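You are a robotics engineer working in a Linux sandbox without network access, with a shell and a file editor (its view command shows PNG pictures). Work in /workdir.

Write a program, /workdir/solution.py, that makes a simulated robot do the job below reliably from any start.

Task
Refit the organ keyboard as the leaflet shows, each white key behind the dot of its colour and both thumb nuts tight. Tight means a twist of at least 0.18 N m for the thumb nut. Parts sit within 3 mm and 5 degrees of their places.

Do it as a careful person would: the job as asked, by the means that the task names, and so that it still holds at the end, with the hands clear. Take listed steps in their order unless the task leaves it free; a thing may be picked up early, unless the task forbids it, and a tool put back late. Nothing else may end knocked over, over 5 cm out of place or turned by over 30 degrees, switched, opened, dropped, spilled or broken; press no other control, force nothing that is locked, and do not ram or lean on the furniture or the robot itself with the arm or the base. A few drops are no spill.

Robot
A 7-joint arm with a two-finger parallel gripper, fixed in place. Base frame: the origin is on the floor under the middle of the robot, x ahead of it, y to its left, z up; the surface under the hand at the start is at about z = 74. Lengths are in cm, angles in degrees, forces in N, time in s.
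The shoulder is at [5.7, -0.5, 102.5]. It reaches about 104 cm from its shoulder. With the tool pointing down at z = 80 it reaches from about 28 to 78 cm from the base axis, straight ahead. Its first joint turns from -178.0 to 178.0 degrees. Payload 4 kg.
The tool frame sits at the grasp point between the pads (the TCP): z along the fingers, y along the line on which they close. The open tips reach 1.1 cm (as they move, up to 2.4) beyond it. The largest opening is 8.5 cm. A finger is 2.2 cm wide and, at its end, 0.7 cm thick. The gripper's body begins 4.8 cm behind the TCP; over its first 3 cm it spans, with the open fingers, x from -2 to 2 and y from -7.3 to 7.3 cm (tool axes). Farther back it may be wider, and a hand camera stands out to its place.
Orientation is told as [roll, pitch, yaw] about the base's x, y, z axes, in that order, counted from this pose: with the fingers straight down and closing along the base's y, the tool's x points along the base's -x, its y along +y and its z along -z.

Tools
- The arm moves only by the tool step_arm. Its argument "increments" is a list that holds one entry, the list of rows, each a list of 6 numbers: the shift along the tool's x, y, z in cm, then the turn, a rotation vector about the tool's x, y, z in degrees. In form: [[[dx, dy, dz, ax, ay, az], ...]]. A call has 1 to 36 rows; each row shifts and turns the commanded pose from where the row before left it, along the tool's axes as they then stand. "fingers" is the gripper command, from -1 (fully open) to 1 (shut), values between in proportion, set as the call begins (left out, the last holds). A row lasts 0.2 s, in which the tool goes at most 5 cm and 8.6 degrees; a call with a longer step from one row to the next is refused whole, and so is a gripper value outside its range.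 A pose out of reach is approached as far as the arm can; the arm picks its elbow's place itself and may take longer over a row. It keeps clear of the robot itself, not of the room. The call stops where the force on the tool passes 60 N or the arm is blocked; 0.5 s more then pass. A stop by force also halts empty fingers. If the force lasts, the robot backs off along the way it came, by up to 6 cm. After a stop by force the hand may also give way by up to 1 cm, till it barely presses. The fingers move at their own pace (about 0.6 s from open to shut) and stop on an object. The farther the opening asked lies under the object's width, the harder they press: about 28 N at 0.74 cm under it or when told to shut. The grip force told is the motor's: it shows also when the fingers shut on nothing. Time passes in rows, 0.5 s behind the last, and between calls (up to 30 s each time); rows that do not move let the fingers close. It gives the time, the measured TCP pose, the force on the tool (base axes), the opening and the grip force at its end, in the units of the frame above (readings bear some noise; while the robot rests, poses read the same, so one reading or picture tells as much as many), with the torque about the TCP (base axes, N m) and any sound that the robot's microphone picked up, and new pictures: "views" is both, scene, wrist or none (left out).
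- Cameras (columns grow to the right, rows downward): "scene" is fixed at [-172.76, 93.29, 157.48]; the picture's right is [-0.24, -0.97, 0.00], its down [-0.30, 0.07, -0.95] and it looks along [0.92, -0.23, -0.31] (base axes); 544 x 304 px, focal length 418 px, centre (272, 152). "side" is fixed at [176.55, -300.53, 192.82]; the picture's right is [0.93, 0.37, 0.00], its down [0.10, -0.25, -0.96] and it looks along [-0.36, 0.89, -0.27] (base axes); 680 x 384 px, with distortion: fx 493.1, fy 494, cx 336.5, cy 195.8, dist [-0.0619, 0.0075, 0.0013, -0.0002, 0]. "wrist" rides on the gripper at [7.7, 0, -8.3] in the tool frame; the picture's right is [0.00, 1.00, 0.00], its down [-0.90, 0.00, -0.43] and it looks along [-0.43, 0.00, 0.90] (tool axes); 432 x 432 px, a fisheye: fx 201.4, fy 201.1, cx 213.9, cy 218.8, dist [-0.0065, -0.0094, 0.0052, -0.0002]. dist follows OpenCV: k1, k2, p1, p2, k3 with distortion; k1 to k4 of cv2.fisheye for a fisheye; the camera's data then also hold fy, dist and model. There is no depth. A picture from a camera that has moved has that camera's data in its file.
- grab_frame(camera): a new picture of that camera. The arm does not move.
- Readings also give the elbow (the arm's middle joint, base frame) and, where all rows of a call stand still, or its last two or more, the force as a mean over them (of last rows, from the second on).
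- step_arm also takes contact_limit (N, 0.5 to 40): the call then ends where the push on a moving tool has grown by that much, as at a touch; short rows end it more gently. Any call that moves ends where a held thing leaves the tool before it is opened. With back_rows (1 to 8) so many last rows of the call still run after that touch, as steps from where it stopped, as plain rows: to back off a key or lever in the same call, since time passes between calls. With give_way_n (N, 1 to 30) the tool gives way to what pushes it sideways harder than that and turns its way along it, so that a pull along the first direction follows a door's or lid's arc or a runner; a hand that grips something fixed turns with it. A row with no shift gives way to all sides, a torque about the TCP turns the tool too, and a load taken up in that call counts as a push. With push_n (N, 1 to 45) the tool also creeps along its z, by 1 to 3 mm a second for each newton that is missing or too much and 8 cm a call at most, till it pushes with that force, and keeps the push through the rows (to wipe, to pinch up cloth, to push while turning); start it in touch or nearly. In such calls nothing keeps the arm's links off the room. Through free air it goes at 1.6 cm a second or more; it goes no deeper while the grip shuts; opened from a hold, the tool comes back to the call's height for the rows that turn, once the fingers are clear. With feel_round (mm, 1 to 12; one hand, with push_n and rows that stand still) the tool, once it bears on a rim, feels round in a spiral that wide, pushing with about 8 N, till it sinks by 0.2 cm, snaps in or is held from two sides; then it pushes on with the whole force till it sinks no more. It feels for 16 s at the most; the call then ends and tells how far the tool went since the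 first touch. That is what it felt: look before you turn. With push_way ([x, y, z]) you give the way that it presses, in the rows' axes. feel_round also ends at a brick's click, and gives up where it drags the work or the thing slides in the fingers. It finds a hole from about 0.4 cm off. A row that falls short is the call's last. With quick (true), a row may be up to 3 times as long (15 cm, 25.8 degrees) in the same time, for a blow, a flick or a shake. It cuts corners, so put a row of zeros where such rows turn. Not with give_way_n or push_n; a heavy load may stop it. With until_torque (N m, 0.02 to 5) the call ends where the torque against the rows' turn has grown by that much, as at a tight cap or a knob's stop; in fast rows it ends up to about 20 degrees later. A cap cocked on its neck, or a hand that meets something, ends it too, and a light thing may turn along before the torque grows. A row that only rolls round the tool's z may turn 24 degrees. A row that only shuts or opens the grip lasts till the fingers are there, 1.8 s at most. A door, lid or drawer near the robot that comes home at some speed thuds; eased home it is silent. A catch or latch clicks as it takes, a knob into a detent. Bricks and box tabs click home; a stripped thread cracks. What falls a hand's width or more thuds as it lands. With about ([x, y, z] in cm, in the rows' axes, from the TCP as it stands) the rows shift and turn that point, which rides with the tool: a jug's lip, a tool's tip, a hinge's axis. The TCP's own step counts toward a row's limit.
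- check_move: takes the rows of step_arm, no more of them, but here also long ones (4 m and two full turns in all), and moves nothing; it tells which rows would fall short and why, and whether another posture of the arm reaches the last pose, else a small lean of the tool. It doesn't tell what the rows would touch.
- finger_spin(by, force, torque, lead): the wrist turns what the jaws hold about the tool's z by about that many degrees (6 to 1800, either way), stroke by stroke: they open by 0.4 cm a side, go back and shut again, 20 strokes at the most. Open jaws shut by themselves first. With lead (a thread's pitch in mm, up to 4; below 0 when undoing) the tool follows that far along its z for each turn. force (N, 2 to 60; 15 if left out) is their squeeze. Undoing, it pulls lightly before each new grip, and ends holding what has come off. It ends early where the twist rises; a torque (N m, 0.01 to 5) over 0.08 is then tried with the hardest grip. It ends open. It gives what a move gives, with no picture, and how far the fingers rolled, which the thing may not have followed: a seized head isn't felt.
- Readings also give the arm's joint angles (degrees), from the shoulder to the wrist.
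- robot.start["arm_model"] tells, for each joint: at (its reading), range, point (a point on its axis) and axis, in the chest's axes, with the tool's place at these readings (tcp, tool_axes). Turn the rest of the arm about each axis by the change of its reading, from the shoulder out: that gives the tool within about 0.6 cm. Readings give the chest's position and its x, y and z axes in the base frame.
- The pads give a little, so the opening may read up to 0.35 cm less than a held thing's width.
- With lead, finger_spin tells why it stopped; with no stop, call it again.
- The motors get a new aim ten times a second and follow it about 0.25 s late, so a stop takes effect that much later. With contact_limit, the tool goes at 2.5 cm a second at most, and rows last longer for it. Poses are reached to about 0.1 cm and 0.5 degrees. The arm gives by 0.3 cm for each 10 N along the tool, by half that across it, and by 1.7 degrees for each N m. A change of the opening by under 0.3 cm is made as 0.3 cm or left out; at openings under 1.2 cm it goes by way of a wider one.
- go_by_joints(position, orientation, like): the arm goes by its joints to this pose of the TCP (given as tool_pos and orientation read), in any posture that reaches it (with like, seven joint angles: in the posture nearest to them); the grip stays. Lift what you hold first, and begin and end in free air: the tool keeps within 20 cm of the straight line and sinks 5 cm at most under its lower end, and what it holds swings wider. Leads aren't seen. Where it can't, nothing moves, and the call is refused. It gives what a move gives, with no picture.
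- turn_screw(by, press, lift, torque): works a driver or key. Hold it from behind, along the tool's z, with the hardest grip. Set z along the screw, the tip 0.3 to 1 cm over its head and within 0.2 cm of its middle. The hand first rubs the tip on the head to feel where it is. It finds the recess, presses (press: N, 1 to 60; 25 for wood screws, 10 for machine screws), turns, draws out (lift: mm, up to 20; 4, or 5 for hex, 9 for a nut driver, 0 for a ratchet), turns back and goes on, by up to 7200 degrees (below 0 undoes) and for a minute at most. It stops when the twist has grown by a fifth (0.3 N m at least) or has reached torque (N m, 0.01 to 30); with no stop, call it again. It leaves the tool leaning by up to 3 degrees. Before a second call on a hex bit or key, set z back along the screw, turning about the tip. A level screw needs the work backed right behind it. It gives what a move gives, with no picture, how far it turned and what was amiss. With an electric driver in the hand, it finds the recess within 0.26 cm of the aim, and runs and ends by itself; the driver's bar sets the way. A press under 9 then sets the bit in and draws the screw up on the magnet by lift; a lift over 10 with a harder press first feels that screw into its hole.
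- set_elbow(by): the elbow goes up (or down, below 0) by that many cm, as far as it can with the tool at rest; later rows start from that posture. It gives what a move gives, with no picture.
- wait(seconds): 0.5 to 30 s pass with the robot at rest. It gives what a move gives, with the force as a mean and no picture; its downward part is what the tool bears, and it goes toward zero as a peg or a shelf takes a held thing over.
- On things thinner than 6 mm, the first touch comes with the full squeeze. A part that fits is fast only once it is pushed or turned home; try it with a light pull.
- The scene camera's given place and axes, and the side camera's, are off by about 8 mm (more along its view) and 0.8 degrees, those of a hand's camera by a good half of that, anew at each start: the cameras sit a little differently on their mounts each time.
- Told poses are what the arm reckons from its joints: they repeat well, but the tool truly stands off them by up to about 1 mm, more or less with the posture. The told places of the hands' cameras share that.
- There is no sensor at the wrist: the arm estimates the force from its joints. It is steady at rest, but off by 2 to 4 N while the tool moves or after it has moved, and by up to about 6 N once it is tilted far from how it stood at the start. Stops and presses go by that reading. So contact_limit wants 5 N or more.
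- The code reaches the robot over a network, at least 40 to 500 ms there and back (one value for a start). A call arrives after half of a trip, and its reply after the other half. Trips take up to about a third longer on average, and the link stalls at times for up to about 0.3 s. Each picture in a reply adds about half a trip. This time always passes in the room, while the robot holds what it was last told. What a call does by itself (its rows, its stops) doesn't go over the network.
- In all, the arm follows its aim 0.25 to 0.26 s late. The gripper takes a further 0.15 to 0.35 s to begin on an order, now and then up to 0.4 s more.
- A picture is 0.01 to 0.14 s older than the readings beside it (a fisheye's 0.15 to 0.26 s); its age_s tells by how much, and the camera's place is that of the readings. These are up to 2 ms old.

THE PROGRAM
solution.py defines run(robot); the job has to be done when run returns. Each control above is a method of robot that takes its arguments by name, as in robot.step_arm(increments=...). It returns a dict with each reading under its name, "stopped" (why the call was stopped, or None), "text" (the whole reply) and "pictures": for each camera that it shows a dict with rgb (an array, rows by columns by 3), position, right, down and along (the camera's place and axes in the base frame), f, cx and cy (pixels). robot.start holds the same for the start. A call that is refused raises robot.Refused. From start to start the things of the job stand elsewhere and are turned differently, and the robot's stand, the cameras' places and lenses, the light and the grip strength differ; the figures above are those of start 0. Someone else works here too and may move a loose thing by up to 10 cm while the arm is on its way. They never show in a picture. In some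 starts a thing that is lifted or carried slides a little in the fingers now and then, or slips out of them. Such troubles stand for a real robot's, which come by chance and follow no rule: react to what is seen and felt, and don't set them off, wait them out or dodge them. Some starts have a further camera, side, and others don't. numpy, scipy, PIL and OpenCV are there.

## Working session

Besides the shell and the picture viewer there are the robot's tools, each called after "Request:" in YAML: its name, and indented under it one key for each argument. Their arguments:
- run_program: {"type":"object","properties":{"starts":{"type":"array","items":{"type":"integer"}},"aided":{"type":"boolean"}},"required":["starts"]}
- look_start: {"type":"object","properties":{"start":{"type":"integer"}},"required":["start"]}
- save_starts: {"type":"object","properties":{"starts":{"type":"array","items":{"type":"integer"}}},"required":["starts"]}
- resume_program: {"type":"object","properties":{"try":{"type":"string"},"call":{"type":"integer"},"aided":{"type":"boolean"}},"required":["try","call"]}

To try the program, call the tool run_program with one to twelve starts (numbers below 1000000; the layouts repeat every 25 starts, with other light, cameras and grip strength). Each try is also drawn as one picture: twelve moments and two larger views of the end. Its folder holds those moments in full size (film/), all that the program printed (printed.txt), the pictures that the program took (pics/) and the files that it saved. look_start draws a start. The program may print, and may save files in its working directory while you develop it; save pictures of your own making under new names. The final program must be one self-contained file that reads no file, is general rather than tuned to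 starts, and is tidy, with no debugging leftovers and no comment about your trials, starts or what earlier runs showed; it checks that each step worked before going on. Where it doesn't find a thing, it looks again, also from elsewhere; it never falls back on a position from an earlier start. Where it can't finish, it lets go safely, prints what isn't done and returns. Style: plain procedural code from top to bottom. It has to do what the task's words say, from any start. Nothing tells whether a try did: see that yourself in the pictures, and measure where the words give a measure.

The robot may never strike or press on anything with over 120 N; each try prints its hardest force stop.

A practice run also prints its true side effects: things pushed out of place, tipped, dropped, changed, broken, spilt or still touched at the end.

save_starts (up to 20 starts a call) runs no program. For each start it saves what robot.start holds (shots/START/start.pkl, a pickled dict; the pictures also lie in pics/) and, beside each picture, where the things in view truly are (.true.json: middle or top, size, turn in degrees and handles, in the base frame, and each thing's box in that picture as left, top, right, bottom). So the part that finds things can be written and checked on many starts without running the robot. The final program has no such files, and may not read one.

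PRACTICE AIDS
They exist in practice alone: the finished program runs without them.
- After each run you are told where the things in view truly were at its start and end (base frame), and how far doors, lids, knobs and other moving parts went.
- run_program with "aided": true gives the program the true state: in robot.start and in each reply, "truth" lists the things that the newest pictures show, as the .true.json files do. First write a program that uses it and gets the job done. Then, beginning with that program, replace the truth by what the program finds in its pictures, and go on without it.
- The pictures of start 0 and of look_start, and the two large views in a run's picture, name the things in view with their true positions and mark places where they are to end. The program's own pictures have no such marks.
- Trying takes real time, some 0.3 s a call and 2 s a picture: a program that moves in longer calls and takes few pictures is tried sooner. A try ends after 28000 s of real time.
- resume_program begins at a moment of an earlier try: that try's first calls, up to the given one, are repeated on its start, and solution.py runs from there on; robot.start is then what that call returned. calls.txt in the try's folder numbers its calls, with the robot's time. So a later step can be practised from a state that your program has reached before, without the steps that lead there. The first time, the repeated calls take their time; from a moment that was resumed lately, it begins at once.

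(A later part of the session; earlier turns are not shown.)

```bash
cd /workdir && cat src/a_shapes.py src/b_vision.py
```

```text
"""Refit the organ keyboard: white keys from left to right, black keys, rail, thumb nuts.

Every pose is found by fitting a part's drawn edges to the hand camera's picture.
Lengths are in cm. Poses are 4 x 4 matrices. A part's own frame lies in the middle
of its underside, with y along it (towards a key's tail) and z up.
"""
import cv2
import numpy as np
from scipy import fft
from scipy.optimize import least_squares
from scipy.spatial.transform import Rotation

# ---------------------------------------------------------------- dimensions

TABLE_Z = 74.0                           # nominal; measured again by touch
TIP = 2.4                                # fingertips beyond the TCP, jaws nearly shut
ARM_AXIS = np.array([6.0, 0.0])          # the first joint's axis
TOOL_DOWN = np.diag([-1.0, 1.0, -1.0, 1.0])

PITCH = 2.35                             # from one white key to the next
SLOTS = ([-9.4 + 1.41 * (i + 0.5) for i in range(5)]
         + [-2.35 + 9.4 / 7 * (i + 0.5) for i in range(7)] + [3.5 * PITCH])   # x of the rear pins
WHITE_SLOTS = [0, 2, 4, 5, 7, 9, 11, 12]
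BLACK_SLOTS = [1, 3, 6, 8, 10]
SHANKS = [1.31] * 3 + [1.243] * 4 + [2.25]
COLOURS = ["red", "orange", "yellow", "green", "teal", "blue", "purple", "pink"]
DOT_RGB = np.array([[235, 45, 40], [255, 135, 45], [255, 230, 60], [75, 150, 60],
                    [65, 190, 170], [70, 85, 180], [150, 80, 160], [255, 155, 175]], float)
PIN_Y = 6.12                             # the row of rear pins and studs
STUD_X = 11.15
DOT_Y, DOT_Z = -9.3, 1.49
BASE_Z, FELT_Z, CHEEK_Z, STUD_Z = 1.45, 2.44, 3.74, 6.0
KEY_HEIGHT, BLACK_HEIGHT, RAIL_HEIGHT, NUT_HEIGHT = 1.2, 2.2, 1.0, 1.5
WHITE_HOLE_Y, BLACK_HOLE_Y = 5.35, 3.0

# ---------------------------------------------------------------- poses


def frame(x=0.0, y=0.0, z=0.0, yaw=0.0):
    pose = np.eye(4)
    pose[:3, :3] = Rotation.from_euler("z", yaw, degrees=True).as_matrix()
    pose[:3, 3] = x, y, z
    return pose


def twist(six):
    """The pose made of a shift (cm) and a rotation vector (degrees)."""
    pose = np.eye(4)
    pose[:3, :3] = Rotation.from_rotvec(np.asarray(six[3:6], float), degrees=True).as_matrix()
    pose[:3, 3] = six[:3]
    return pose


def untwist(pose):
    return np.r_[pose[:3, 3], Rotation.from_matrix(pose[:3, :3]).as_rotvec(degrees=True)]


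def inverse(pose):
    back = np.eye(4)
    back[:3, :3] = pose[:3, :3].T
    back[:3, 3] = -pose[:3, :3].T @ pose[:3, 3]
    return back


def apply(pose, points):
    return np.asarray(points, float) @ pose[:3, :3].T + pose[:3, 3]


def unit(v):
    return v / (np.linalg.norm(v, axis=-1, keepdims=True) + 1e-12)


def wrap(angle):
    return (angle + 180.0) % 360.0 - 180.0


def yaw_of(pose):
    return np.degrees(np.arctan2(-pose[0, 1], pose[1, 1]))


def raised(pose, dz):
    return frame(z=dz) @ pose


# ---------------------------------------------------------------- shapes
# A shape is a list of convex solids, which hide what lies behind them, and a
# table of edge points: place, direction, outward normal, the normals of the two
# faces that meet there, the colour step from outside to inside, a weight, and
# whether the edge shows only against the background.

LIGHTER, DARKER, ANY_STEP = (1, 1, 1), (-1, -1, -1), (0, 0, 0)
TO_FELT, TO_WOOD, TO_METAL, TO_BRASS = (1, -1.8, 0), (1, -0.8, 0), (0.5, 0, 1), (1, -0.3, -1)
WOOD_RGB = np.array([150, 85, 50])


def rectangle(x0, x1, y0, y1, z):
    return np.array([[x0, y0, z], [x1, y0, z], [x1, y1, z], [x0, y1, z]], float)


def circle(x, y, z, radius, n=16):
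    angle = (np.arange(n) + 0.5) * 2 * np.pi / n
    return np.stack([x + radius * np.cos(angle), y + radius * np.sin(angle), np.full(n, z)], 1)


def solid(bottom, top):
    """A convex solid between two counter-clockwise polygons; its planes are sides, bottom, top."""
    normals = unit(np.cross(np.roll(bottom, -1, 0) - bottom, top - bottom))
    normals = np.vstack([normals, [0, 0, -1], [0, 0, 1]])
    offsets = (normals * np.vstack([bottom, bottom[0], top[0]])).sum(1)
    return {"bottom": bottom, "top": top, "normals": normals, "offsets": offsets}


def box(x0, x1, y0, y1, z0, z1):
    x0, x1 = sorted((x0, x1))
    y0, y1 = sorted((y0, y1))
    return solid(rectangle(x0, x1, y0, y1, z0), rectangle(x0, x1, y0, y1, z1))


def edge(a, b, outward, face_a, face_b, step, weight, gap=0.45, skyline=False):
    length = np.linalg.norm(b - a)
    inset = min(0.15, length / 3)
    n = max(1, int(length / gap))
    along = inset + (np.arange(n) + 0.5) / n * (length - 2 * inset)
    rest = np.r_[unit(b - a), outward, face_a, face_b, step, weight, skyline]
    return np.hstack([a + along[:, None] * unit(b - a), np.tile(rest, (n, 1))])


def marks(polygon, step, weight=1.0, sides=None, gap=0.45):
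    """The rim of a level patch, which shows whenever the patch is seen from above."""
    rows = []
    for i in range(len(polygon)) if sides is None else sides:
        a, b = polygon[i], polygon[(i + 1) % len(polygon)]
        rows.append(edge(a, b, unit(np.cross(b - a, [0, 0, 1])), [0, 0, 1], [0, 0, 0], step, weight, gap))
    return np.vstack(rows)


def disc(x, y, z, radius, step, weight=1.0, n=16):
    return marks(circle(x, y, z, radius / np.cos(np.pi / n), n), step, weight, gap=9)


def outline(solids, step, weight=1.0, skyline=True, gap=0.45):
    """The edges of solids, which show where they bound them in the picture."""
    rows = []
    for s in solids:
        n, faces = len(s["top"]), s["normals"]
        for i in range(n):
            j = (i + 1) % n
            for a, b, other in ((s["bottom"][i], s["bottom"][j], faces[n]), (s["top"][i], s["top"][j], faces[n + 1]),
                                (s["bottom"][j], s["top"][j], faces[j])):
                rows.append(edge(a, b, unit(faces[i] + other), faces[i], other, step, weight, gap, skyline))
    return np.vstack(rows)


def shape(solids, *edges):
    return {"solids": solids, "edges": np.vstack(edges) if edges else np.zeros((0, 20))}


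def shank_x(i):
    """How far white key i's shank lies to the right of its head."""
    return SLOTS[WHITE_SLOTS[i]] - (i - 3.5) * PITCH


def white_shape(i):
    x, head = shank_x(i), PITCH / 2 - 0.05
    left, right = x - SHANKS[i] / 2, x + SHANKS[i] / 2
    corners = [(-head, -8.95), (head, -8.95), (head, -4.45), (right, -4.45), (right, 8.95),
               (left, 8.95), (left, -4.45), (-head, -4.45)]
    top = np.array([[cx, cy, KEY_HEIGHT] for cx, cy in corners])
    sides = [k for k in range(8) if np.linalg.norm(top[k] - top[(k + 1) % 8]) > 0.25]
    solids = [box(-head, head, -8.95, -4.45, 0, KEY_HEIGHT), box(left, right, -4.45, 8.95, 0, KEY_HEIGHT),
              box(x - 0.4, x + 0.4, 7.65, 8.95, KEY_HEIGHT, 2.5)]
    hole = rectangle(x - 0.23, x + 0.23, WHITE_HOLE_Y - 0.23, WHITE_HOLE_Y + 0.23, KEY_HEIGHT)
    return shape(solids, marks(top, LIGHTER, sides=sides), marks(solids[2]["top"], LIGHTER, gap=0.3),
                 marks(hole, DARKER, 1.5, gap=0.2), disc(0, -7.54, KEY_HEIGHT + 0.03, 0.79, DOT_RGB[i] - 255, 1.3, 24))


def black_shape(above):
    """A black key with its edges above this height; in its dark slot only the highest ones stand out."""
    solids = [box(-0.55, 0.55, -6.58, 6.58, 0, KEY_HEIGHT),
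              solid(rectangle(-0.55, 0.55, -6.58, 0.55, KEY_HEIGHT), rectangle(-0.47, 0.47, -6.1, 0.55, 2.15)),
              box(-0.38, 0.38, 5.35, 6.58, KEY_HEIGHT, 2.46)]
    ends = outline(solids, DARKER, gap=0.07)
    edges = np.vstack([outline(solids[:2], DARKER, gap=0.3), outline(solids[2:], DARKER, gap=0.2), ends[abs(ends[:, 3]) > 0.9]])
    return shape(solids, edges[edges[:, 2] > above])


def rail_shape():
    bar = box(-0.8, 0.8, -12.4, 12.4, 0, RAIL_HEIGHT)
    holes = [disc(0, y, RAIL_HEIGHT, 0.355, DARKER, 1.5, 12) for y in (-STUD_X, STUD_X)]
    return shape([bar], marks(bar["top"], ANY_STEP), *holes)


def nut_shape():
    head = solid(circle(0, 0, 0.5, 1.3), circle(0, 0, NUT_HEIGHT, 1.3))
    collar = solid(circle(0, 0, 0, 0.65), circle(0, 0, 0.5, 0.65))
    return shape([head, collar], disc(0, 0, NUT_HEIGHT, 1.3, TO_BRASS, 1.0, 32), disc(0, 0, NUT_HEIGHT, 0.315, DARKER, 1.5, 16))


def bed_shape():
    base = box(-12.56, 12.56, -10.37, 10.27, 0, 1.37)
    cheeks = [box(s * 9.65, s * 12.56, -8.16, 10.27, 1.37, 3.67) for s in (-1, 1)]
    felts = [box(-9.65, 9.65, y - 0.9, y + 0.9, 2.3, FELT_Z) for y in (-5.98, -1.78, PIN_Y)]
    studs = [solid(circle(s * STUD_X, PIN_Y, 3.67, 0.27), circle(s * STUD_X, PIN_Y, 5.85, 0.27)) for s in (-1, 1)]
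    dots = [disc((i - 3.5) * PITCH, DOT_Y, DOT_Z, 0.6, DOT_RGB[i] - WOOD_RGB, 1.5) for i in range(8)]
    along_felts = outline(felts, TO_FELT, 0.6, False, 0.6)
    return shape([base] + cheeks + felts + studs, outline([base] + cheeks, TO_WOOD, 0.7),
                 along_felts[abs(along_felts[:, 3]) > 0.9], outline(studs, TO_METAL, 0.5, False), *dots)


def hand_shape(opening):
    """What the gripper hides, in the tool frame, with a margin."""
    tip = TIP + 0.25 - 1.2 * (opening / 8.5) ** 3
    solids = [box(-3.2, 3.2, -7.5, 7.5, -12, -6.1)]
    for s in (-1, 1):
        solids.append(box(-1.3, 1.3, s * (opening / 2 - 0.12), s * (opening / 2 + 1.6), tip - 5, tip))
        solids.append(box(-2.0, 2.0, s * (opening / 3 + 0.2), s * (opening / 2 + 4.2), -7, tip - 3.8))
    return shape(solids)


WHITES = [white_shape(i) for i in range(8)]
BLACK, BLACK_TOP = black_shape(-1), black_shape(2.1)
RAIL, NUT, BED = rail_shape(), nut_shape(), bed_shape()
FORMS = dict(zip(COLOURS, WHITES), black=BLACK, rail=RAIL, nut=NUT, bed=BED)
HALF_SIZES = dict(dict.fromkeys(COLOURS, (1.1, 8.95)), black=(0.55, 6.6), rail=(0.8, 12.4), nut=(1.3, 1.3), bed=(12.6, 10.35))

# ---------------------------------------------------------------- the hand camera
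# A view holds a picture, the camera's pose and what the gripper hides in it.

MOUNT = twist([7.705, 0, -8.288, 0, -25.58, 0]) @ frame(yaw=90)     # the camera's told place on the tool


def make_view(picture, opening, correction):
    told = np.eye(4)
    axes = np.array([picture["right"], picture["down"], picture["along"]], float).T
    told[:3, :3] = Rotation.from_matrix(axes).as_matrix()
    told[:3, 3] = picture["position"]
    return {"rgb": picture["rgb"].astype(np.float32), "told": told, "camera": told @ correction,
            "tool": told @ inverse(MOUNT), "hand": hand_shape(opening), "dist": np.array(picture["dist"], float),
            "focal": np.array([picture["f"], picture["fy"]]), "centre": np.array([picture["cx"], picture["cy"]])}


def lens(view, points):
    """Pixels of points given in the camera's frame."""
    radius = np.hypot(points[..., 0], points[..., 1]) + 1e-12
    angle = np.arctan2(radius, points[..., 2])
    bent = angle * np.polyval(np.r_[view["dist"][::-1], 1.0], angle ** 2)
    return points[..., :2] * (bent / radius)[..., None] * view["focal"] + view["centre"]


def project(view, points):
    return lens(view, apply(inverse(view["camera"]), points))


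def in_picture(view, pixels, margin=6):
    height, width = view["rgb"].shape[:2]
    return ((np.linalg.norm(pixels - view["centre"], axis=-1) < 0.51 * width - margin)
            & (pixels.min(-1) > margin) & (pixels[..., 0] < width - margin) & (pixels[..., 1] < height - margin))


def colours_at(view, pixels):
    pixels = np.asarray(pixels, np.float32)
    flat = pixels.reshape(-1, pixels.shape[-2], 2)
    found = cv2.remap(view["rgb"], flat, None, cv2.INTER_LINEAR, borderMode=cv2.BORDER_REPLICATE)
    return found.reshape(pixels.shape[:-1] + (3,))


def blocked(form, pose, eye, points, reach=1.0):
    """Which sight lines from the eye pass through a shape, up to `reach` times the way to the points."""
    back = inverse(pose)
    eye = apply(back, eye)
    rays = apply(back, points) - eye
    hit = np.zeros(rays.shape[:-1], bool)
    for s in form["solids"]:
        rate = rays @ s["normals"].T
        with np.errstate(divide="ignore", invalid="ignore"):
            crossing = (s["offsets"] - s["normals"] @ eye) / rate
        enter = np.where(rate < 0, crossing, 0).max(-1)
        leave = np.where(rate >= 0, crossing, reach).min(-1)
        hit |= enter < np.minimum(leave, reach)
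    return hit


def visible_edges(view, form, pose, others=()):
    """The shape's edge points that the view can show, and their outward directions across the sight line."""
    edges, eye = form["edges"], view["camera"][:3, 3]
    sight = apply(inverse(pose), eye) - edges[:, :3]
    facing_a, facing_b = (sight * edges[:, 9:12]).sum(1) > 0, (sight * edges[:, 12:15]).sum(1) > 0
    edges, sight = edges[facing_a != facing_b], sight[facing_a != facing_b]
    across = unit(np.cross(edges[:, 3:6], sight))
    across *= np.sign((across * edges[:, 6:9]).sum(1))[:, None]
    pixel = np.linalg.norm(sight, axis=1, keepdims=True) / view["focal"][0]
    points, outside = apply(pose, edges[:, :3]), apply(pose, edges[:, :3] + 2 * pixel * across)
    inside = apply(pose, edges[:, :3] - 2 * pixel * across)
    shown = in_picture(view, project(view, points)) & ~blocked(form, pose, eye, points, 0.993)
    shown &= ~((edges[:, 19] > 0) & blocked(form, pose, eye, outside, 9.0))
    shown &= ~blocked(view["hand"], view["tool"], eye, points, 0.99)
    for other, place in others:
        shown &= ~blocked(other, place, eye, outside, 0.99) & ~blocked(other, place, eye, inside, 0.99)
    return edges[shown], across[shown]


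def find_edges(view, pose, edges, across, radius):
    """Search the picture across each edge point, within `radius` pixels, for a colour step of the right sign."""
    pixels = project(view, apply(pose, edges[:, :3]))
    along = unit(project(view, apply(pose, edges[:, :3] + 0.01 * edges[:, 3:6])) - pixels)
    normal = along[:, ::-1] * [-1, 1]
    normal *= np.sign((normal * (project(view, apply(pose, edges[:, :3] + 0.01 * across)) - pixels)).sum(1))[:, None]
    offsets = np.arange(-round(3 * radius) - 8, round(3 * radius) + 9) / 3.0
    line = pixels[:, None] + offsets[None, :, None] * normal[:, None]
    profile = sum(colours_at(view, line + shift * along[:, None]) for shift in (-0.7, 0, 0.7)) / 3
    steps, offsets = profile[:, :-4] - profile[:, 4:], offsets[2:-2]
    size = np.clip((steps * unit(edges[:, None, 15:18])).sum(2), 0, None)
    size = np.where(edges[:, 15:18].any(1)[:, None], size, np.linalg.norm(steps, axis=2))
    peak = (size >= np.roll(size, 1, 1)) & (size >= np.roll(size, -1, 1)) & (abs(offsets) <= radius)
    rank = peak * np.sqrt(size) * np.exp(-0.5 * (offsets / radius) ** 2)
    best = rank.argmax(1)
    strength = size[np.arange(len(best)), best] * rank.any(1)
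    mass = np.clip(size - 0.55 * strength[:, None], 0, None) * (abs(offsets - offsets[best][:, None]) < 1.8)
    found = (mass * offsets).sum(1) / (mass.sum(1) + 1e-9)
    weight = edges[:, 18] * np.clip((strength - 6) / 10, 0, 1)
    return pixels + found[:, None] * normal, normal, weight


def fit(view, form, start, spread, others=(), radii=(4, 3, 2, 1.5, 1.5)):
    """The pose near `start` at which the shape's edges lie on the picture's.

    `spread` tells how far it may differ from `start`: three shifts and three turns in the
    shape's own axes. Returns the pose and the share of its visible edges that were found.
    """
    spread, change, share = np.asarray(spread, float), np.zeros(6), 0.0
    to_camera = inverse(view["camera"]) @ start
    for radius in radii:
        pose = start @ twist(change)
        edges, across = visible_edges(view, form, pose, others)
        if len(edges) < 12:
            return start, 0.0
        target, normal, weight = find_edges(view, pose, edges, across, radius)

        def misses(six):
            return ((lens(view, apply(to_camera @ twist(six), edges[:, :3])) - target) * normal).sum(1)

        slopes = np.stack([(misses(change + 1e-3 * e) - misses(change)) / 1e-3 for e in np.eye(6)], 1)
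        for scale in (0.6 * radius, 0.4 * radius, 0.3 * radius, 0.3 * radius):
            miss = misses(change)
            trust = (weight / 0.5) ** 2 / (1 + (miss / scale) ** 2)
            change -= np.linalg.solve(slopes.T @ (trust[:, None] * slopes) + np.diag(spread ** -2),
                                      slopes.T @ (trust * miss) + change / spread ** 2)
        share = float(np.mean((weight > 0.2) / (1 + (misses(change) / 0.8) ** 4)))
    return start @ twist(change), share
```

```bash
cd /workdir && cat src/c_detect.py src/d_motion.py src/e_survey.py
```

```text
# ---------------------------------------------------------------- finding things on the table

CELL = 0.25                                       # of the table maps
ON_TABLE = (1.0, 1.0, 0.1, 0.3, 0.3, 6.0)         # how well a thing's pose is known before it is fitted


def table_map(view, table_z):
    """The picture as a map seen from above: where it shows table, white, black, brass and other things."""
    eye = view["camera"][:3, 3]
    half = round(min(1.3 * (eye[2] - table_z), 42) / CELL)
    x, y = np.meshgrid(*[np.arange(-half, half + 1) * CELL] * 2)
    places = np.stack([eye[0] + x, eye[1] + y, np.full_like(x, table_z + KEY_HEIGHT)], -1)
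    pixels = project(view, places)
    hidden = blocked(view["hand"], view["tool"], eye, places[::2, ::2])
    seen = in_picture(view, pixels, 3) & ~hidden.repeat(2, 0).repeat(2, 1)[:len(x), :len(x)]
    rgb = cv2.GaussianBlur(colours_at(view, pixels), (0, 0), 0.5) + 4
    red, green, blue = np.moveaxis(rgb, -1, 0)
    greenish = seen & (green > 1.03 * red) & (green > 1.1 * blue) & (green > 70)
    maps = {"places": places[..., :2], "seen": seen, "table": greenish}
    if greenish.sum() * CELL ** 2 < 100:
        return maps
    table_red, table_green, table_blue = np.median(rgb[greenish], 0)
    tint = np.log(red / green) - np.log(table_red / table_green)
    maps["table"] = table = seen & (tint < 0.45 * np.log(table_green / table_red)) & (green > 0.42 * table_green)
    around = cv2.blur(np.float32(blue * table), (41, 41)) + 0.01 * table_blue
    around /= cv2.blur(np.float32(table), (41, 41)) + 0.01
    maps["white"] = seen & ~table & (blue > 0.95 * around) & (red < 1.6 * blue)
    maps["black"] = (seen & ~table & (red < 1.5 * green)) * np.clip(1.4 - rgb.max(-1) / table_green, 0.3, 1)
    maps["brass"] = seen & (red > 1.05 * green) & (red < 1.9 * green) & (green > 1.6 * blue) & (red > 0.5 * table_green)
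    maps["other"] = seen & ~table
    return maps


def patches(maps, name, width, length, margin, most):
    """Places and turns at which a patch of this colour and size lies surrounded by table."""
    if name not in maps or not maps[name].any():
        return []
    n = len(maps[name])
    size = cv2.getOptimalDFTSize(n + int((length / 2 + 2 * margin) / CELL))
    x, y = np.meshgrid(*[np.float32(np.fft.fftfreq(size) * size * CELL)] * 2)
    own, table, seen = (fft.rfft2(np.float32(maps[k]), (size, size)) for k in (name, "table", "seen"))
    best, turn = np.zeros((n, n)), np.zeros((n, n))

    def part_of(spectrum, region):
        kernel = fft.rfft2(np.float32(region / region.sum()))
        part, whole = (fft.irfft2(s * kernel, (size, size))[:n, :n] for s in (spectrum, seen))
        return part / np.maximum(whole, 0.8)

    for yaw in [0] if width == length else range(0, 180, 4):
        c, s = np.float32([np.cos(np.radians(yaw)), np.sin(np.radians(yaw))])
        beyond = np.maximum(abs(c * x + s * y) - width / 2, abs(c * y - s * x) - length / 2)
        score = part_of(own, beyond <= 0) * part_of(table, (beyond > margin) & (beyond <= 2 * margin))
        turn[score > best] = yaw
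        best = np.maximum(best, score)
    found = []
    while len(found) < most and best.max() > 0.4:
        peak = np.unravel_index(best.argmax(), best.shape)
        c, s = np.cos(np.radians(turn[peak])), np.sin(np.radians(turn[peak]))
        x, y = np.moveaxis(maps["places"] - maps["places"][peak], -1, 0)
        best[(abs(c * x + s * y) < width / 2 + 1.2) & (abs(c * y - s * x) < 0.6 * length + 1)] = 0
        found.append((*maps["places"][peak], turn[peak]))
    return found


def hue_misses(colours, white):
    """How unlike each of the eight dot colours a colour is."""
    own = np.log((np.asarray(colours) + 25) / (np.asarray(white) + 25))
    known = np.log((DOT_RGB + 25) / 280)
    own, known = own - own.mean(-1, keepdims=True), known - known.mean(-1, keepdims=True)
    size = np.log((np.linalg.norm(own, axis=-1, keepdims=True) + 0.05) / (np.linalg.norm(known, axis=-1) + 0.05))
    return np.linalg.norm(unit(own)[..., None, :] - unit(known), axis=-1) + 0.25 * abs(size)


def dot_misses(view, pose):
    """The same for the dot on a white key; a dot that glare has bleached can only be the pink one."""
    ring = project(view, apply(pose, circle(0, -7.55, KEY_HEIGHT, 0.6)))
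    if not in_picture(view, ring, 3).all():
        return np.full(8, 9.0)
    dot = np.median(colours_at(view, ring), 0)
    white = np.median(colours_at(view, project(view, apply(pose, circle(0, -5.6, KEY_HEIGHT, 0.4)))), 0)
    if np.ptp(dot / white) < 0.12:
        return np.r_[np.full(7, 9.0), 0.5]
    return hue_misses(dot, white)


def dots_match(view, pose):
    """The number of the bed's dots that show their colour where this pose puts them."""
    pixels = project(view, apply(pose, [[(i - 3.5) * PITCH, DOT_Y, DOT_Z] for i in range(8)]))
    misses = hue_misses(colours_at(view, pixels), [255, 245, 230])
    return int((in_picture(view, pixels) & (np.diag(misses) < 0.45))[2:].sum())


def settle(view, form, start, others=()):
    """Fit a thing that lies on the table, from a rough pose."""
    pose, _ = fit(view, form, start, ON_TABLE, others, (7, 5, 3))
    return fit(view, form, frame(*pose[:2, 3], start[2, 3], yaw_of(pose)), ON_TABLE, others, (3, 2, 1.5))


def white_at(view, starts):
    """Which white key lies at about one of these poses: its name, its pose and a merit."""
    best = (None, None, -9.0)
    for start in starts:
        pose, _ = fit(view, WHITES[1], start, ON_TABLE, (), (7, 5, 3))
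        misses = np.min([dot_misses(view, pose @ frame(x)) for x in (-0.45, 0, 0.45)], 0)
        for i in np.argsort(misses)[:4]:
            if misses[i] < 1.0:
                place, share = settle(view, WHITES[i], start @ frame(-shank_x(i)))
                miss = dot_misses(view, place)[i]
                if miss < 0.8 and share > 0.65 and share - 0.3 * miss > best[2]:
                    best = COLOURS[i], place, share - 0.3 * miss
    return best


def black_at(view, starts):
    """The black key at about one of these poses; its merit tells how sure its direction is."""
    nudges = [frame(x, y) for x in (-0.3, 0.3) for y in (-0.5, 0.5)]
    fits = [max((settle(view, BLACK, start @ nudge) for nudge in nudges), key=lambda f: f[1]) for start in starts]
    (_, lesser), (pose, share) = sorted(fits, key=lambda f: f[1])
    return "black" if share > 0.72 else None, pose, share + 3 * min(share - lesser, 0.15) - 0.45


def things_in(view, table_z, wanted):
    """The things that lie upright on the table in a view, as (name, pose, merit)."""
    maps, found = table_map(view, table_z), []

    def both_ways(x, y, yaw):
        return [frame(x, y, table_z, yaw + turn) for turn in (0, 180)]

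    if "bed" in wanted:
        for patch in patches(maps, "other", 25.2, 20.7, 1.5, 2):
            for start in both_ways(*patch):
                pose, share = settle(view, BED, settle(view, BED, start)[0])
                if dots_match(view, pose) >= 4 and share > 0.45:
                    found.append(("bed", pose, share))
    if wanted & set(COLOURS):
        for patch in patches(maps, "white", 1.2, 17.9, 0.8, 12):
            found.append(white_at(view, both_ways(*patch)))
    if "rail" in wanted:
        for patch in patches(maps, "other", 1.4, 24.8, 0.7, 6):
            pose, share = settle(view, RAIL, both_ways(*patch)[0])
            if share > 0.75 and rail_holes(view, pose):
                found.append(("rail", pose, share))
    if "black" in wanted:
        for patch in patches(maps, "black", 1.1, 13.2, 1.2, 7):
            found.append(black_at(view, both_ways(*patch)))
    if "nut" in wanted:
        for patch in patches(maps, "brass", 2.0, 2.0, 1.0, 4):
            pose, share = settle(view, NUT, both_ways(*patch)[0])
            if share > 0.55:
                found.append(("nut", pose, share))
    eye = view["camera"][:3, 3]
    return [(name, pose, share - 0.006 * np.linalg.norm(pose[:3, 3] - eye)) for name, pose, share in found if name in wanted]


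def rail_holes(view, pose):
    """Whether the rail's holes, as far as they are in view, are darker than the bar beside them."""
    results = []
    for side in (-1, 1):
        points = apply(pose, [[0, side * STUD_X, RAIL_HEIGHT], [0, side * (STUD_X - 1.2), RAIL_HEIGHT]])
        pixels = project(view, points)
        if in_picture(view, pixels).all() and not blocked(view["hand"], view["tool"], view["camera"][:3, 3], points).any():
            hole, bar = colours_at(view, pixels).sum(1)
            results.append(hole < 0.85 * bar)
    return len(results) == 2 and all(results)

# ---------------------------------------------------------------- moving the arm

STILL = [0.0] * 6
arm = {}                                 # the robot and what its last reply told
room = {}                                # what has been found out about the table


class Trouble(Exception):
    """A step of the job that could not be done."""


def note(reply):
    """Keep what a reply tells about the arm; poses are brought in line with the camera's told place."""
    reading = TOOL_DOWN.copy()
    reading[:3, :3] = Rotation.from_euler("xyz", reply["orientation"], degrees=True).as_matrix() @ reading[:3, :3]
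    reading[:3, 3] = reply["tool_pos"]
    arm.update(opening=reply["grip_width"], joints=reply["joint angles"], force=np.array(reply["ft_force"]))
    if "wrist" in (reply.get("pictures") or {}):
        arm["view"] = make_view(reply["pictures"]["wrist"], arm["opening"], arm["correction"])
        arm["bias"] = inverse(reading) @ arm["view"]["tool"]
    arm["pose"] = reading @ arm["bias"]
    return reply


def step(rows, **options):
    rows = [[float(v) for v in row] for row in rows]
    return note(arm["robot"].step_arm(increments=[rows], **options))


def look():
    """A picture taken at rest."""
    step([STILL] * 2, views="wrist")
    return arm["view"]


def set_fingers(opening):
    step([STILL] * 4, fingers=float(np.clip(1 - 2 * opening / 8.5, -1, 1)))


def eased(steps):
    """Fractions of the way for a move of this many full-speed rows, begun and ended gently."""
    n = int(np.ceil(steps)) + 3
    speed = np.minimum(np.minimum(np.arange(1, n + 1), np.arange(n, 0, -1)), 4)
    return np.cumsum(speed) / speed.sum()


def follow(poses, **options):
    """Take the tool through these poses; tells whether it arrived."""
    for first in range(0, len(poses), 36):
        part = poses[first:first + 36]
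        reply = step([untwist(inverse(a) @ b) for a, b in zip([arm["pose"]] + part, part)], **options)
        miss = untwist(inverse(arm["pose"]) @ part[-1])
        if reply["stopped"] or np.linalg.norm(miss[:3]) > 0.8 or np.linalg.norm(miss[3:]) > 3:
            return False
    return True


def move(goal, pace=2.5, **options):
    """Go straight to a pose nearby, by `pace` cm a row."""
    start = arm["pose"]
    way = untwist(inverse(start) @ goal)
    steps = max(np.linalg.norm(way[:3]) / pace, np.linalg.norm(way[3:]) / 6)
    return follow([start @ twist(share * way) for share in eased(steps)], **options)


def polar(pose):
    """A tool pose as bearing, distance from the arm's axis, height, wrist roll and two leans."""
    x, y = pose[:2, 3] - ARM_AXIS
    bearing = np.degrees(np.arctan2(y, x))
    local = frame(yaw=-bearing) @ pose @ TOOL_DOWN
    lean = np.degrees(np.arccos(np.clip(local[2, 2], -1, 1))) * unit(np.cross([0, 0, 1], local[:3, 2]))
    roll = yaw_of(twist([0, 0, 0, *-lean]) @ local) - 180
    return np.array([bearing, np.hypot(x, y), pose[2, 3], wrap(roll), lean[0], lean[1]])


def from_polar(bearing, distance, height, roll, lean_x=0.0, lean_y=0.0):
    return (frame(*ARM_AXIS, 0, bearing) @ twist([distance, 0, height, lean_x, lean_y, 0])
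            @ frame(yaw=roll + 180) @ TOOL_DOWN)


def swing(here, there):
    """Go from one polar pose to another in a straight line, which bends only to keep off the arm's foot."""
    shares = np.linspace(0, 1, 41)[:, None]
    ends = [from_polar(*p)[:2, 3] - ARM_AXIS for p in (here, there)]
    x, y = (ends[0] + shares * (ends[1] - ends[0])).T
    path = here + shares * (there - here)
    path[:, 0] = np.degrees(np.arctan2(y, x))
    path[:, 1] = np.maximum(np.hypot(x, y), min(here[1], there[1], 34))
    poses = [from_polar(*p) for p in path]
    ways = np.array([untwist(inverse(a) @ b) for a, b in zip(poses, poses[1:])])
    rows = np.r_[0, np.cumsum(np.maximum(np.linalg.norm(ways[:, :3], axis=1) / 4, np.linalg.norm(ways[:, 3:], axis=1) / 7.5))]
    if rows[-1] < 0.1:
        return True
    return follow([from_polar(*[np.interp(share * rows[-1], rows, column) for column in path.T]) for share in eased(rows[-1])])


def in_lane(point):
    """A polar pose drawn in, where it lies farther out, to the line along the table through the bed."""
    place = from_polar(*point)[:2, 3]
    outward, depth = room["lane"]
    place -= outward * max(place @ outward - depth, 0)
    return np.r_[polar(frame(*place))[:2], point[2:4], 0, 0]


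def travel(goal, clearance):
    """Rise, go over to the goal with the TCP at least `clearance` over the table, and sink to it.

    Long ways and turns are made in the lane, clear of the leaflet behind the bed.
    Tells whether the tool arrived.
    """
    here, there = polar(arm["pose"]), polar(goal)
    here[3] = arm["joints"][6] + wrap(here[3] - arm["joints"][6])
    short_way = here[3] + wrap(there[3] - here[3])
    if abs(short_way) < (195 if there[1] < 60 else 176) or abs(short_way - here[3]) < 8:
        there[3] = short_way
    height = max(room["table_z"] + clearance, here[2], there[2])
    legs = [np.r_[p[:2], height, p[3:]] for p in (here, there)]
    if abs(there[0] - here[0]) > 10 or abs(there[3] - here[3]) > 25:
        legs[1:1] = [in_lane(p) for p in legs]
    legs = [here] + legs + [there]
    return all(swing(a, b) for a, b in zip(legs, legs[1:]))


def straighten_arm():
    """Bring the elbow back up where turns of the wrist have swung it aside."""
    if abs(arm["joints"][2]) > 35:
        note(arm["robot"].set_elbow(by=15.0))


def begin(robot):
    arm.update(robot=robot, correction=np.eye(4), bias=np.eye(4), held=None)
    room.update(table_z=TABLE_Z, lane=(np.zeros(2), 0.0), bed=None, loose=[], fitted=[], spots=[])
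    note(robot.start)
# ---------------------------------------------------------------- getting to know the table

OVER_HEAD = frame(yaw=90) @ TOOL_DOWN             # jaws across a part, the camera over its front
PARTS = set(COLOURS) | {"black", "rail", "nut"}
ON_PLACE = (0.5, 0.5, 0.04, 0.1, 0.1, 1.5)        # how well the bed's pose is known before it is fitted


def table_beyond(view, bearing, side):
    """Whether the table goes on to this side of a bearing."""
    maps = table_map(view, room["table_z"])
    x, y = np.moveaxis(maps["places"] - ARM_AXIS, -1, 0)
    beyond = (side * (np.degrees(np.arctan2(y, x)) - bearing) > 8) & (np.hypot(x, y) < 75)
    return (maps["table"] & beyond).sum() * CELL ** 2 > 150


def sweep(distance, roll):
    """Pictures of the whole table from high above."""
    views, first = [], polar(arm["pose"])[0]
    set_fingers(8.5)
    for side in (1, -1):
        for bearing in np.arange(first + 9 * side, 130 * side, 18 * side):
            travel(from_polar(bearing, distance, room["table_z"] + 24, roll), 24)
            views.append(look())
            if not table_beyond(views[-1], bearing + 0.11 * roll, side):
                break
    return views


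def gap_to(thing, points):
    """How far points lie, seen from above, outside a thing's outline."""
    name, pose = thing[:2]
    return np.linalg.norm(np.clip(abs(apply(inverse(pose), points)[..., :2]) - HALF_SIZES[name], 0, None), axis=-1)


def list_parts(views):
    """Make the list of the loose parts anew, each from the view that shows it best."""
    found = []
    for view in views:
        view["camera"] = view["told"] @ arm["correction"]
        found += things_in(view, room["table_z"], PARTS)
    room["loose"] = []
    for name, pose, merit in sorted(found, key=lambda thing: -thing[2]):
        clash = any(gap_to(other, pose[:3, 3]) < 0.6 for other in room["loose"] + [("bed", room["bed"])])
        twin = name not in ("black", "nut") and any(other[0] == name for other in room["loose"])
        if not clash and not twin:
            room["loose"].append((name, pose, merit))


def set_lane():
    """The line along the table through the bed, from the way the parts are spread out."""
    places = np.array([thing[1][:2, 3] for thing in room["loose"]] + [room["bed"][:2, 3]])
    outward = np.linalg.svd(places - places.mean(0))[2][-1] if len(places) > 8 else unit(places[-1] - ARM_AXIS)
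    outward *= np.sign(outward @ (places[-1] - ARM_AXIS))
    room["lane"] = outward, outward @ places[-1]


def fitted_parts():
    return [(FORMS[name], room["bed"] @ seat) for name, seat in room["fitted"]]


def measure_bed(view, held=()):
    """Bring the bed's pose up to date from a view; tells whether it was found where it had been."""
    start = frame(*room["bed"][:2, 3], room["table_z"], yaw_of(room["bed"]))
    pose, share = fit(view, BED, start, ON_PLACE, fitted_parts() + list(held))
    if share > 0.55:
        room["bed"] = pose
    return share > 0.55


def find_bed():
    """Look for the bed over its last place, if there is one, and then all over the table."""
    for attempt in range(3):
        if room["bed"] is not None and attempt == 0:
            bearing, distance = polar(room["bed"])[:2]
            travel(from_polar(bearing - 4, min(distance, 55), room["table_z"] + 24, 90), 24)
            views = [look()]
        else:
            views = sweep(45 + 3 * attempt, 90 if attempt != 1 else -90)
        beds = [thing for view in views for thing in things_in(view, room["table_z"], {"bed"})]
        if beds:
            room["bed"] = max(beds, key=lambda thing: thing[2])[1]
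            return views
    raise Trouble("the key bed was not found")


def touch_bed():
    """Measure the table's height by a light touch of the fingertips on the floor of the bed."""
    set_fingers(0)
    spot = room["bed"] @ frame(0, 2.1, BASE_Z + TIP)
    spot = from_polar(*polar(spot)[:3], polar(arm["pose"])[3])
    travel(raised(spot, 6), 9)
    move(raised(spot, 1.0), contact_limit=6.0)
    touched = not move(raised(spot, -1.5), pace=0.15, contact_limit=6.0)
    if touched:
        room["table_z"] = look()["tool"][2, 3] - TIP - BASE_Z
    move(raised(spot, 7))
    set_fingers(8.5)
    return touched


def calibrate():
    """Find how the camera truly sits on the hand, from views of the bed; tells whether they agreed."""
    sights = []
    for sideways, height, roll in ((0, 16, 130), (7, 12, 90), (-7, 12, 140), (0, 12, 20), (-7, 12, -90), (7, 12, -140)):
        bearing, distance = polar(room["bed"])[:2]
        travel(from_polar(bearing + np.degrees(sideways / distance), distance, room["table_z"] + height, roll), 12)
        view = look()
        pose, _ = fit(view, BED, room["bed"], (1, 1, 1, 1, 1, 2), (), (12, 9, 6, 4, 3))
        pose, share = fit(view, BED, pose, (1, 1, 1, 1, 1, 2))
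        if share > 0.6:
            sights.append((view["told"], inverse(view["camera"]) @ pose))
            room["bed"] = frame(*pose[:2, 3], room["table_z"], yaw_of(pose))
    if len(sights) < 5:
        return False

    def misses(guess):
        bed = frame(guess[6], guess[7], room["table_z"], guess[8])
        return np.concatenate([untwist(inverse(bed) @ told @ twist(guess[:6]) @ seen) / [1, 1, 1, 5, 5, 3] for told, seen in sights])

    def solve():
        best = least_squares(misses, np.r_[np.zeros(6), room["bed"][:2, 3], yaw_of(room["bed"])])
        if abs(best.fun).max() > 0.2:
            return False
        arm["correction"] = twist(best.x[:6])
        room["bed"] = frame(best.x[6], best.x[7], room["table_z"], best.x[8])
        return True

    return solve() and touch_bed() and solve()


def survey():
    """Find the bed, calibrate the camera on it and list the loose parts."""
    views = find_bed()
    for _ in range(4):
        if calibrate():
            list_parts(views)
            set_lane()
            return
        find_bed()
    raise Trouble("the hand camera could not be calibrated")
```

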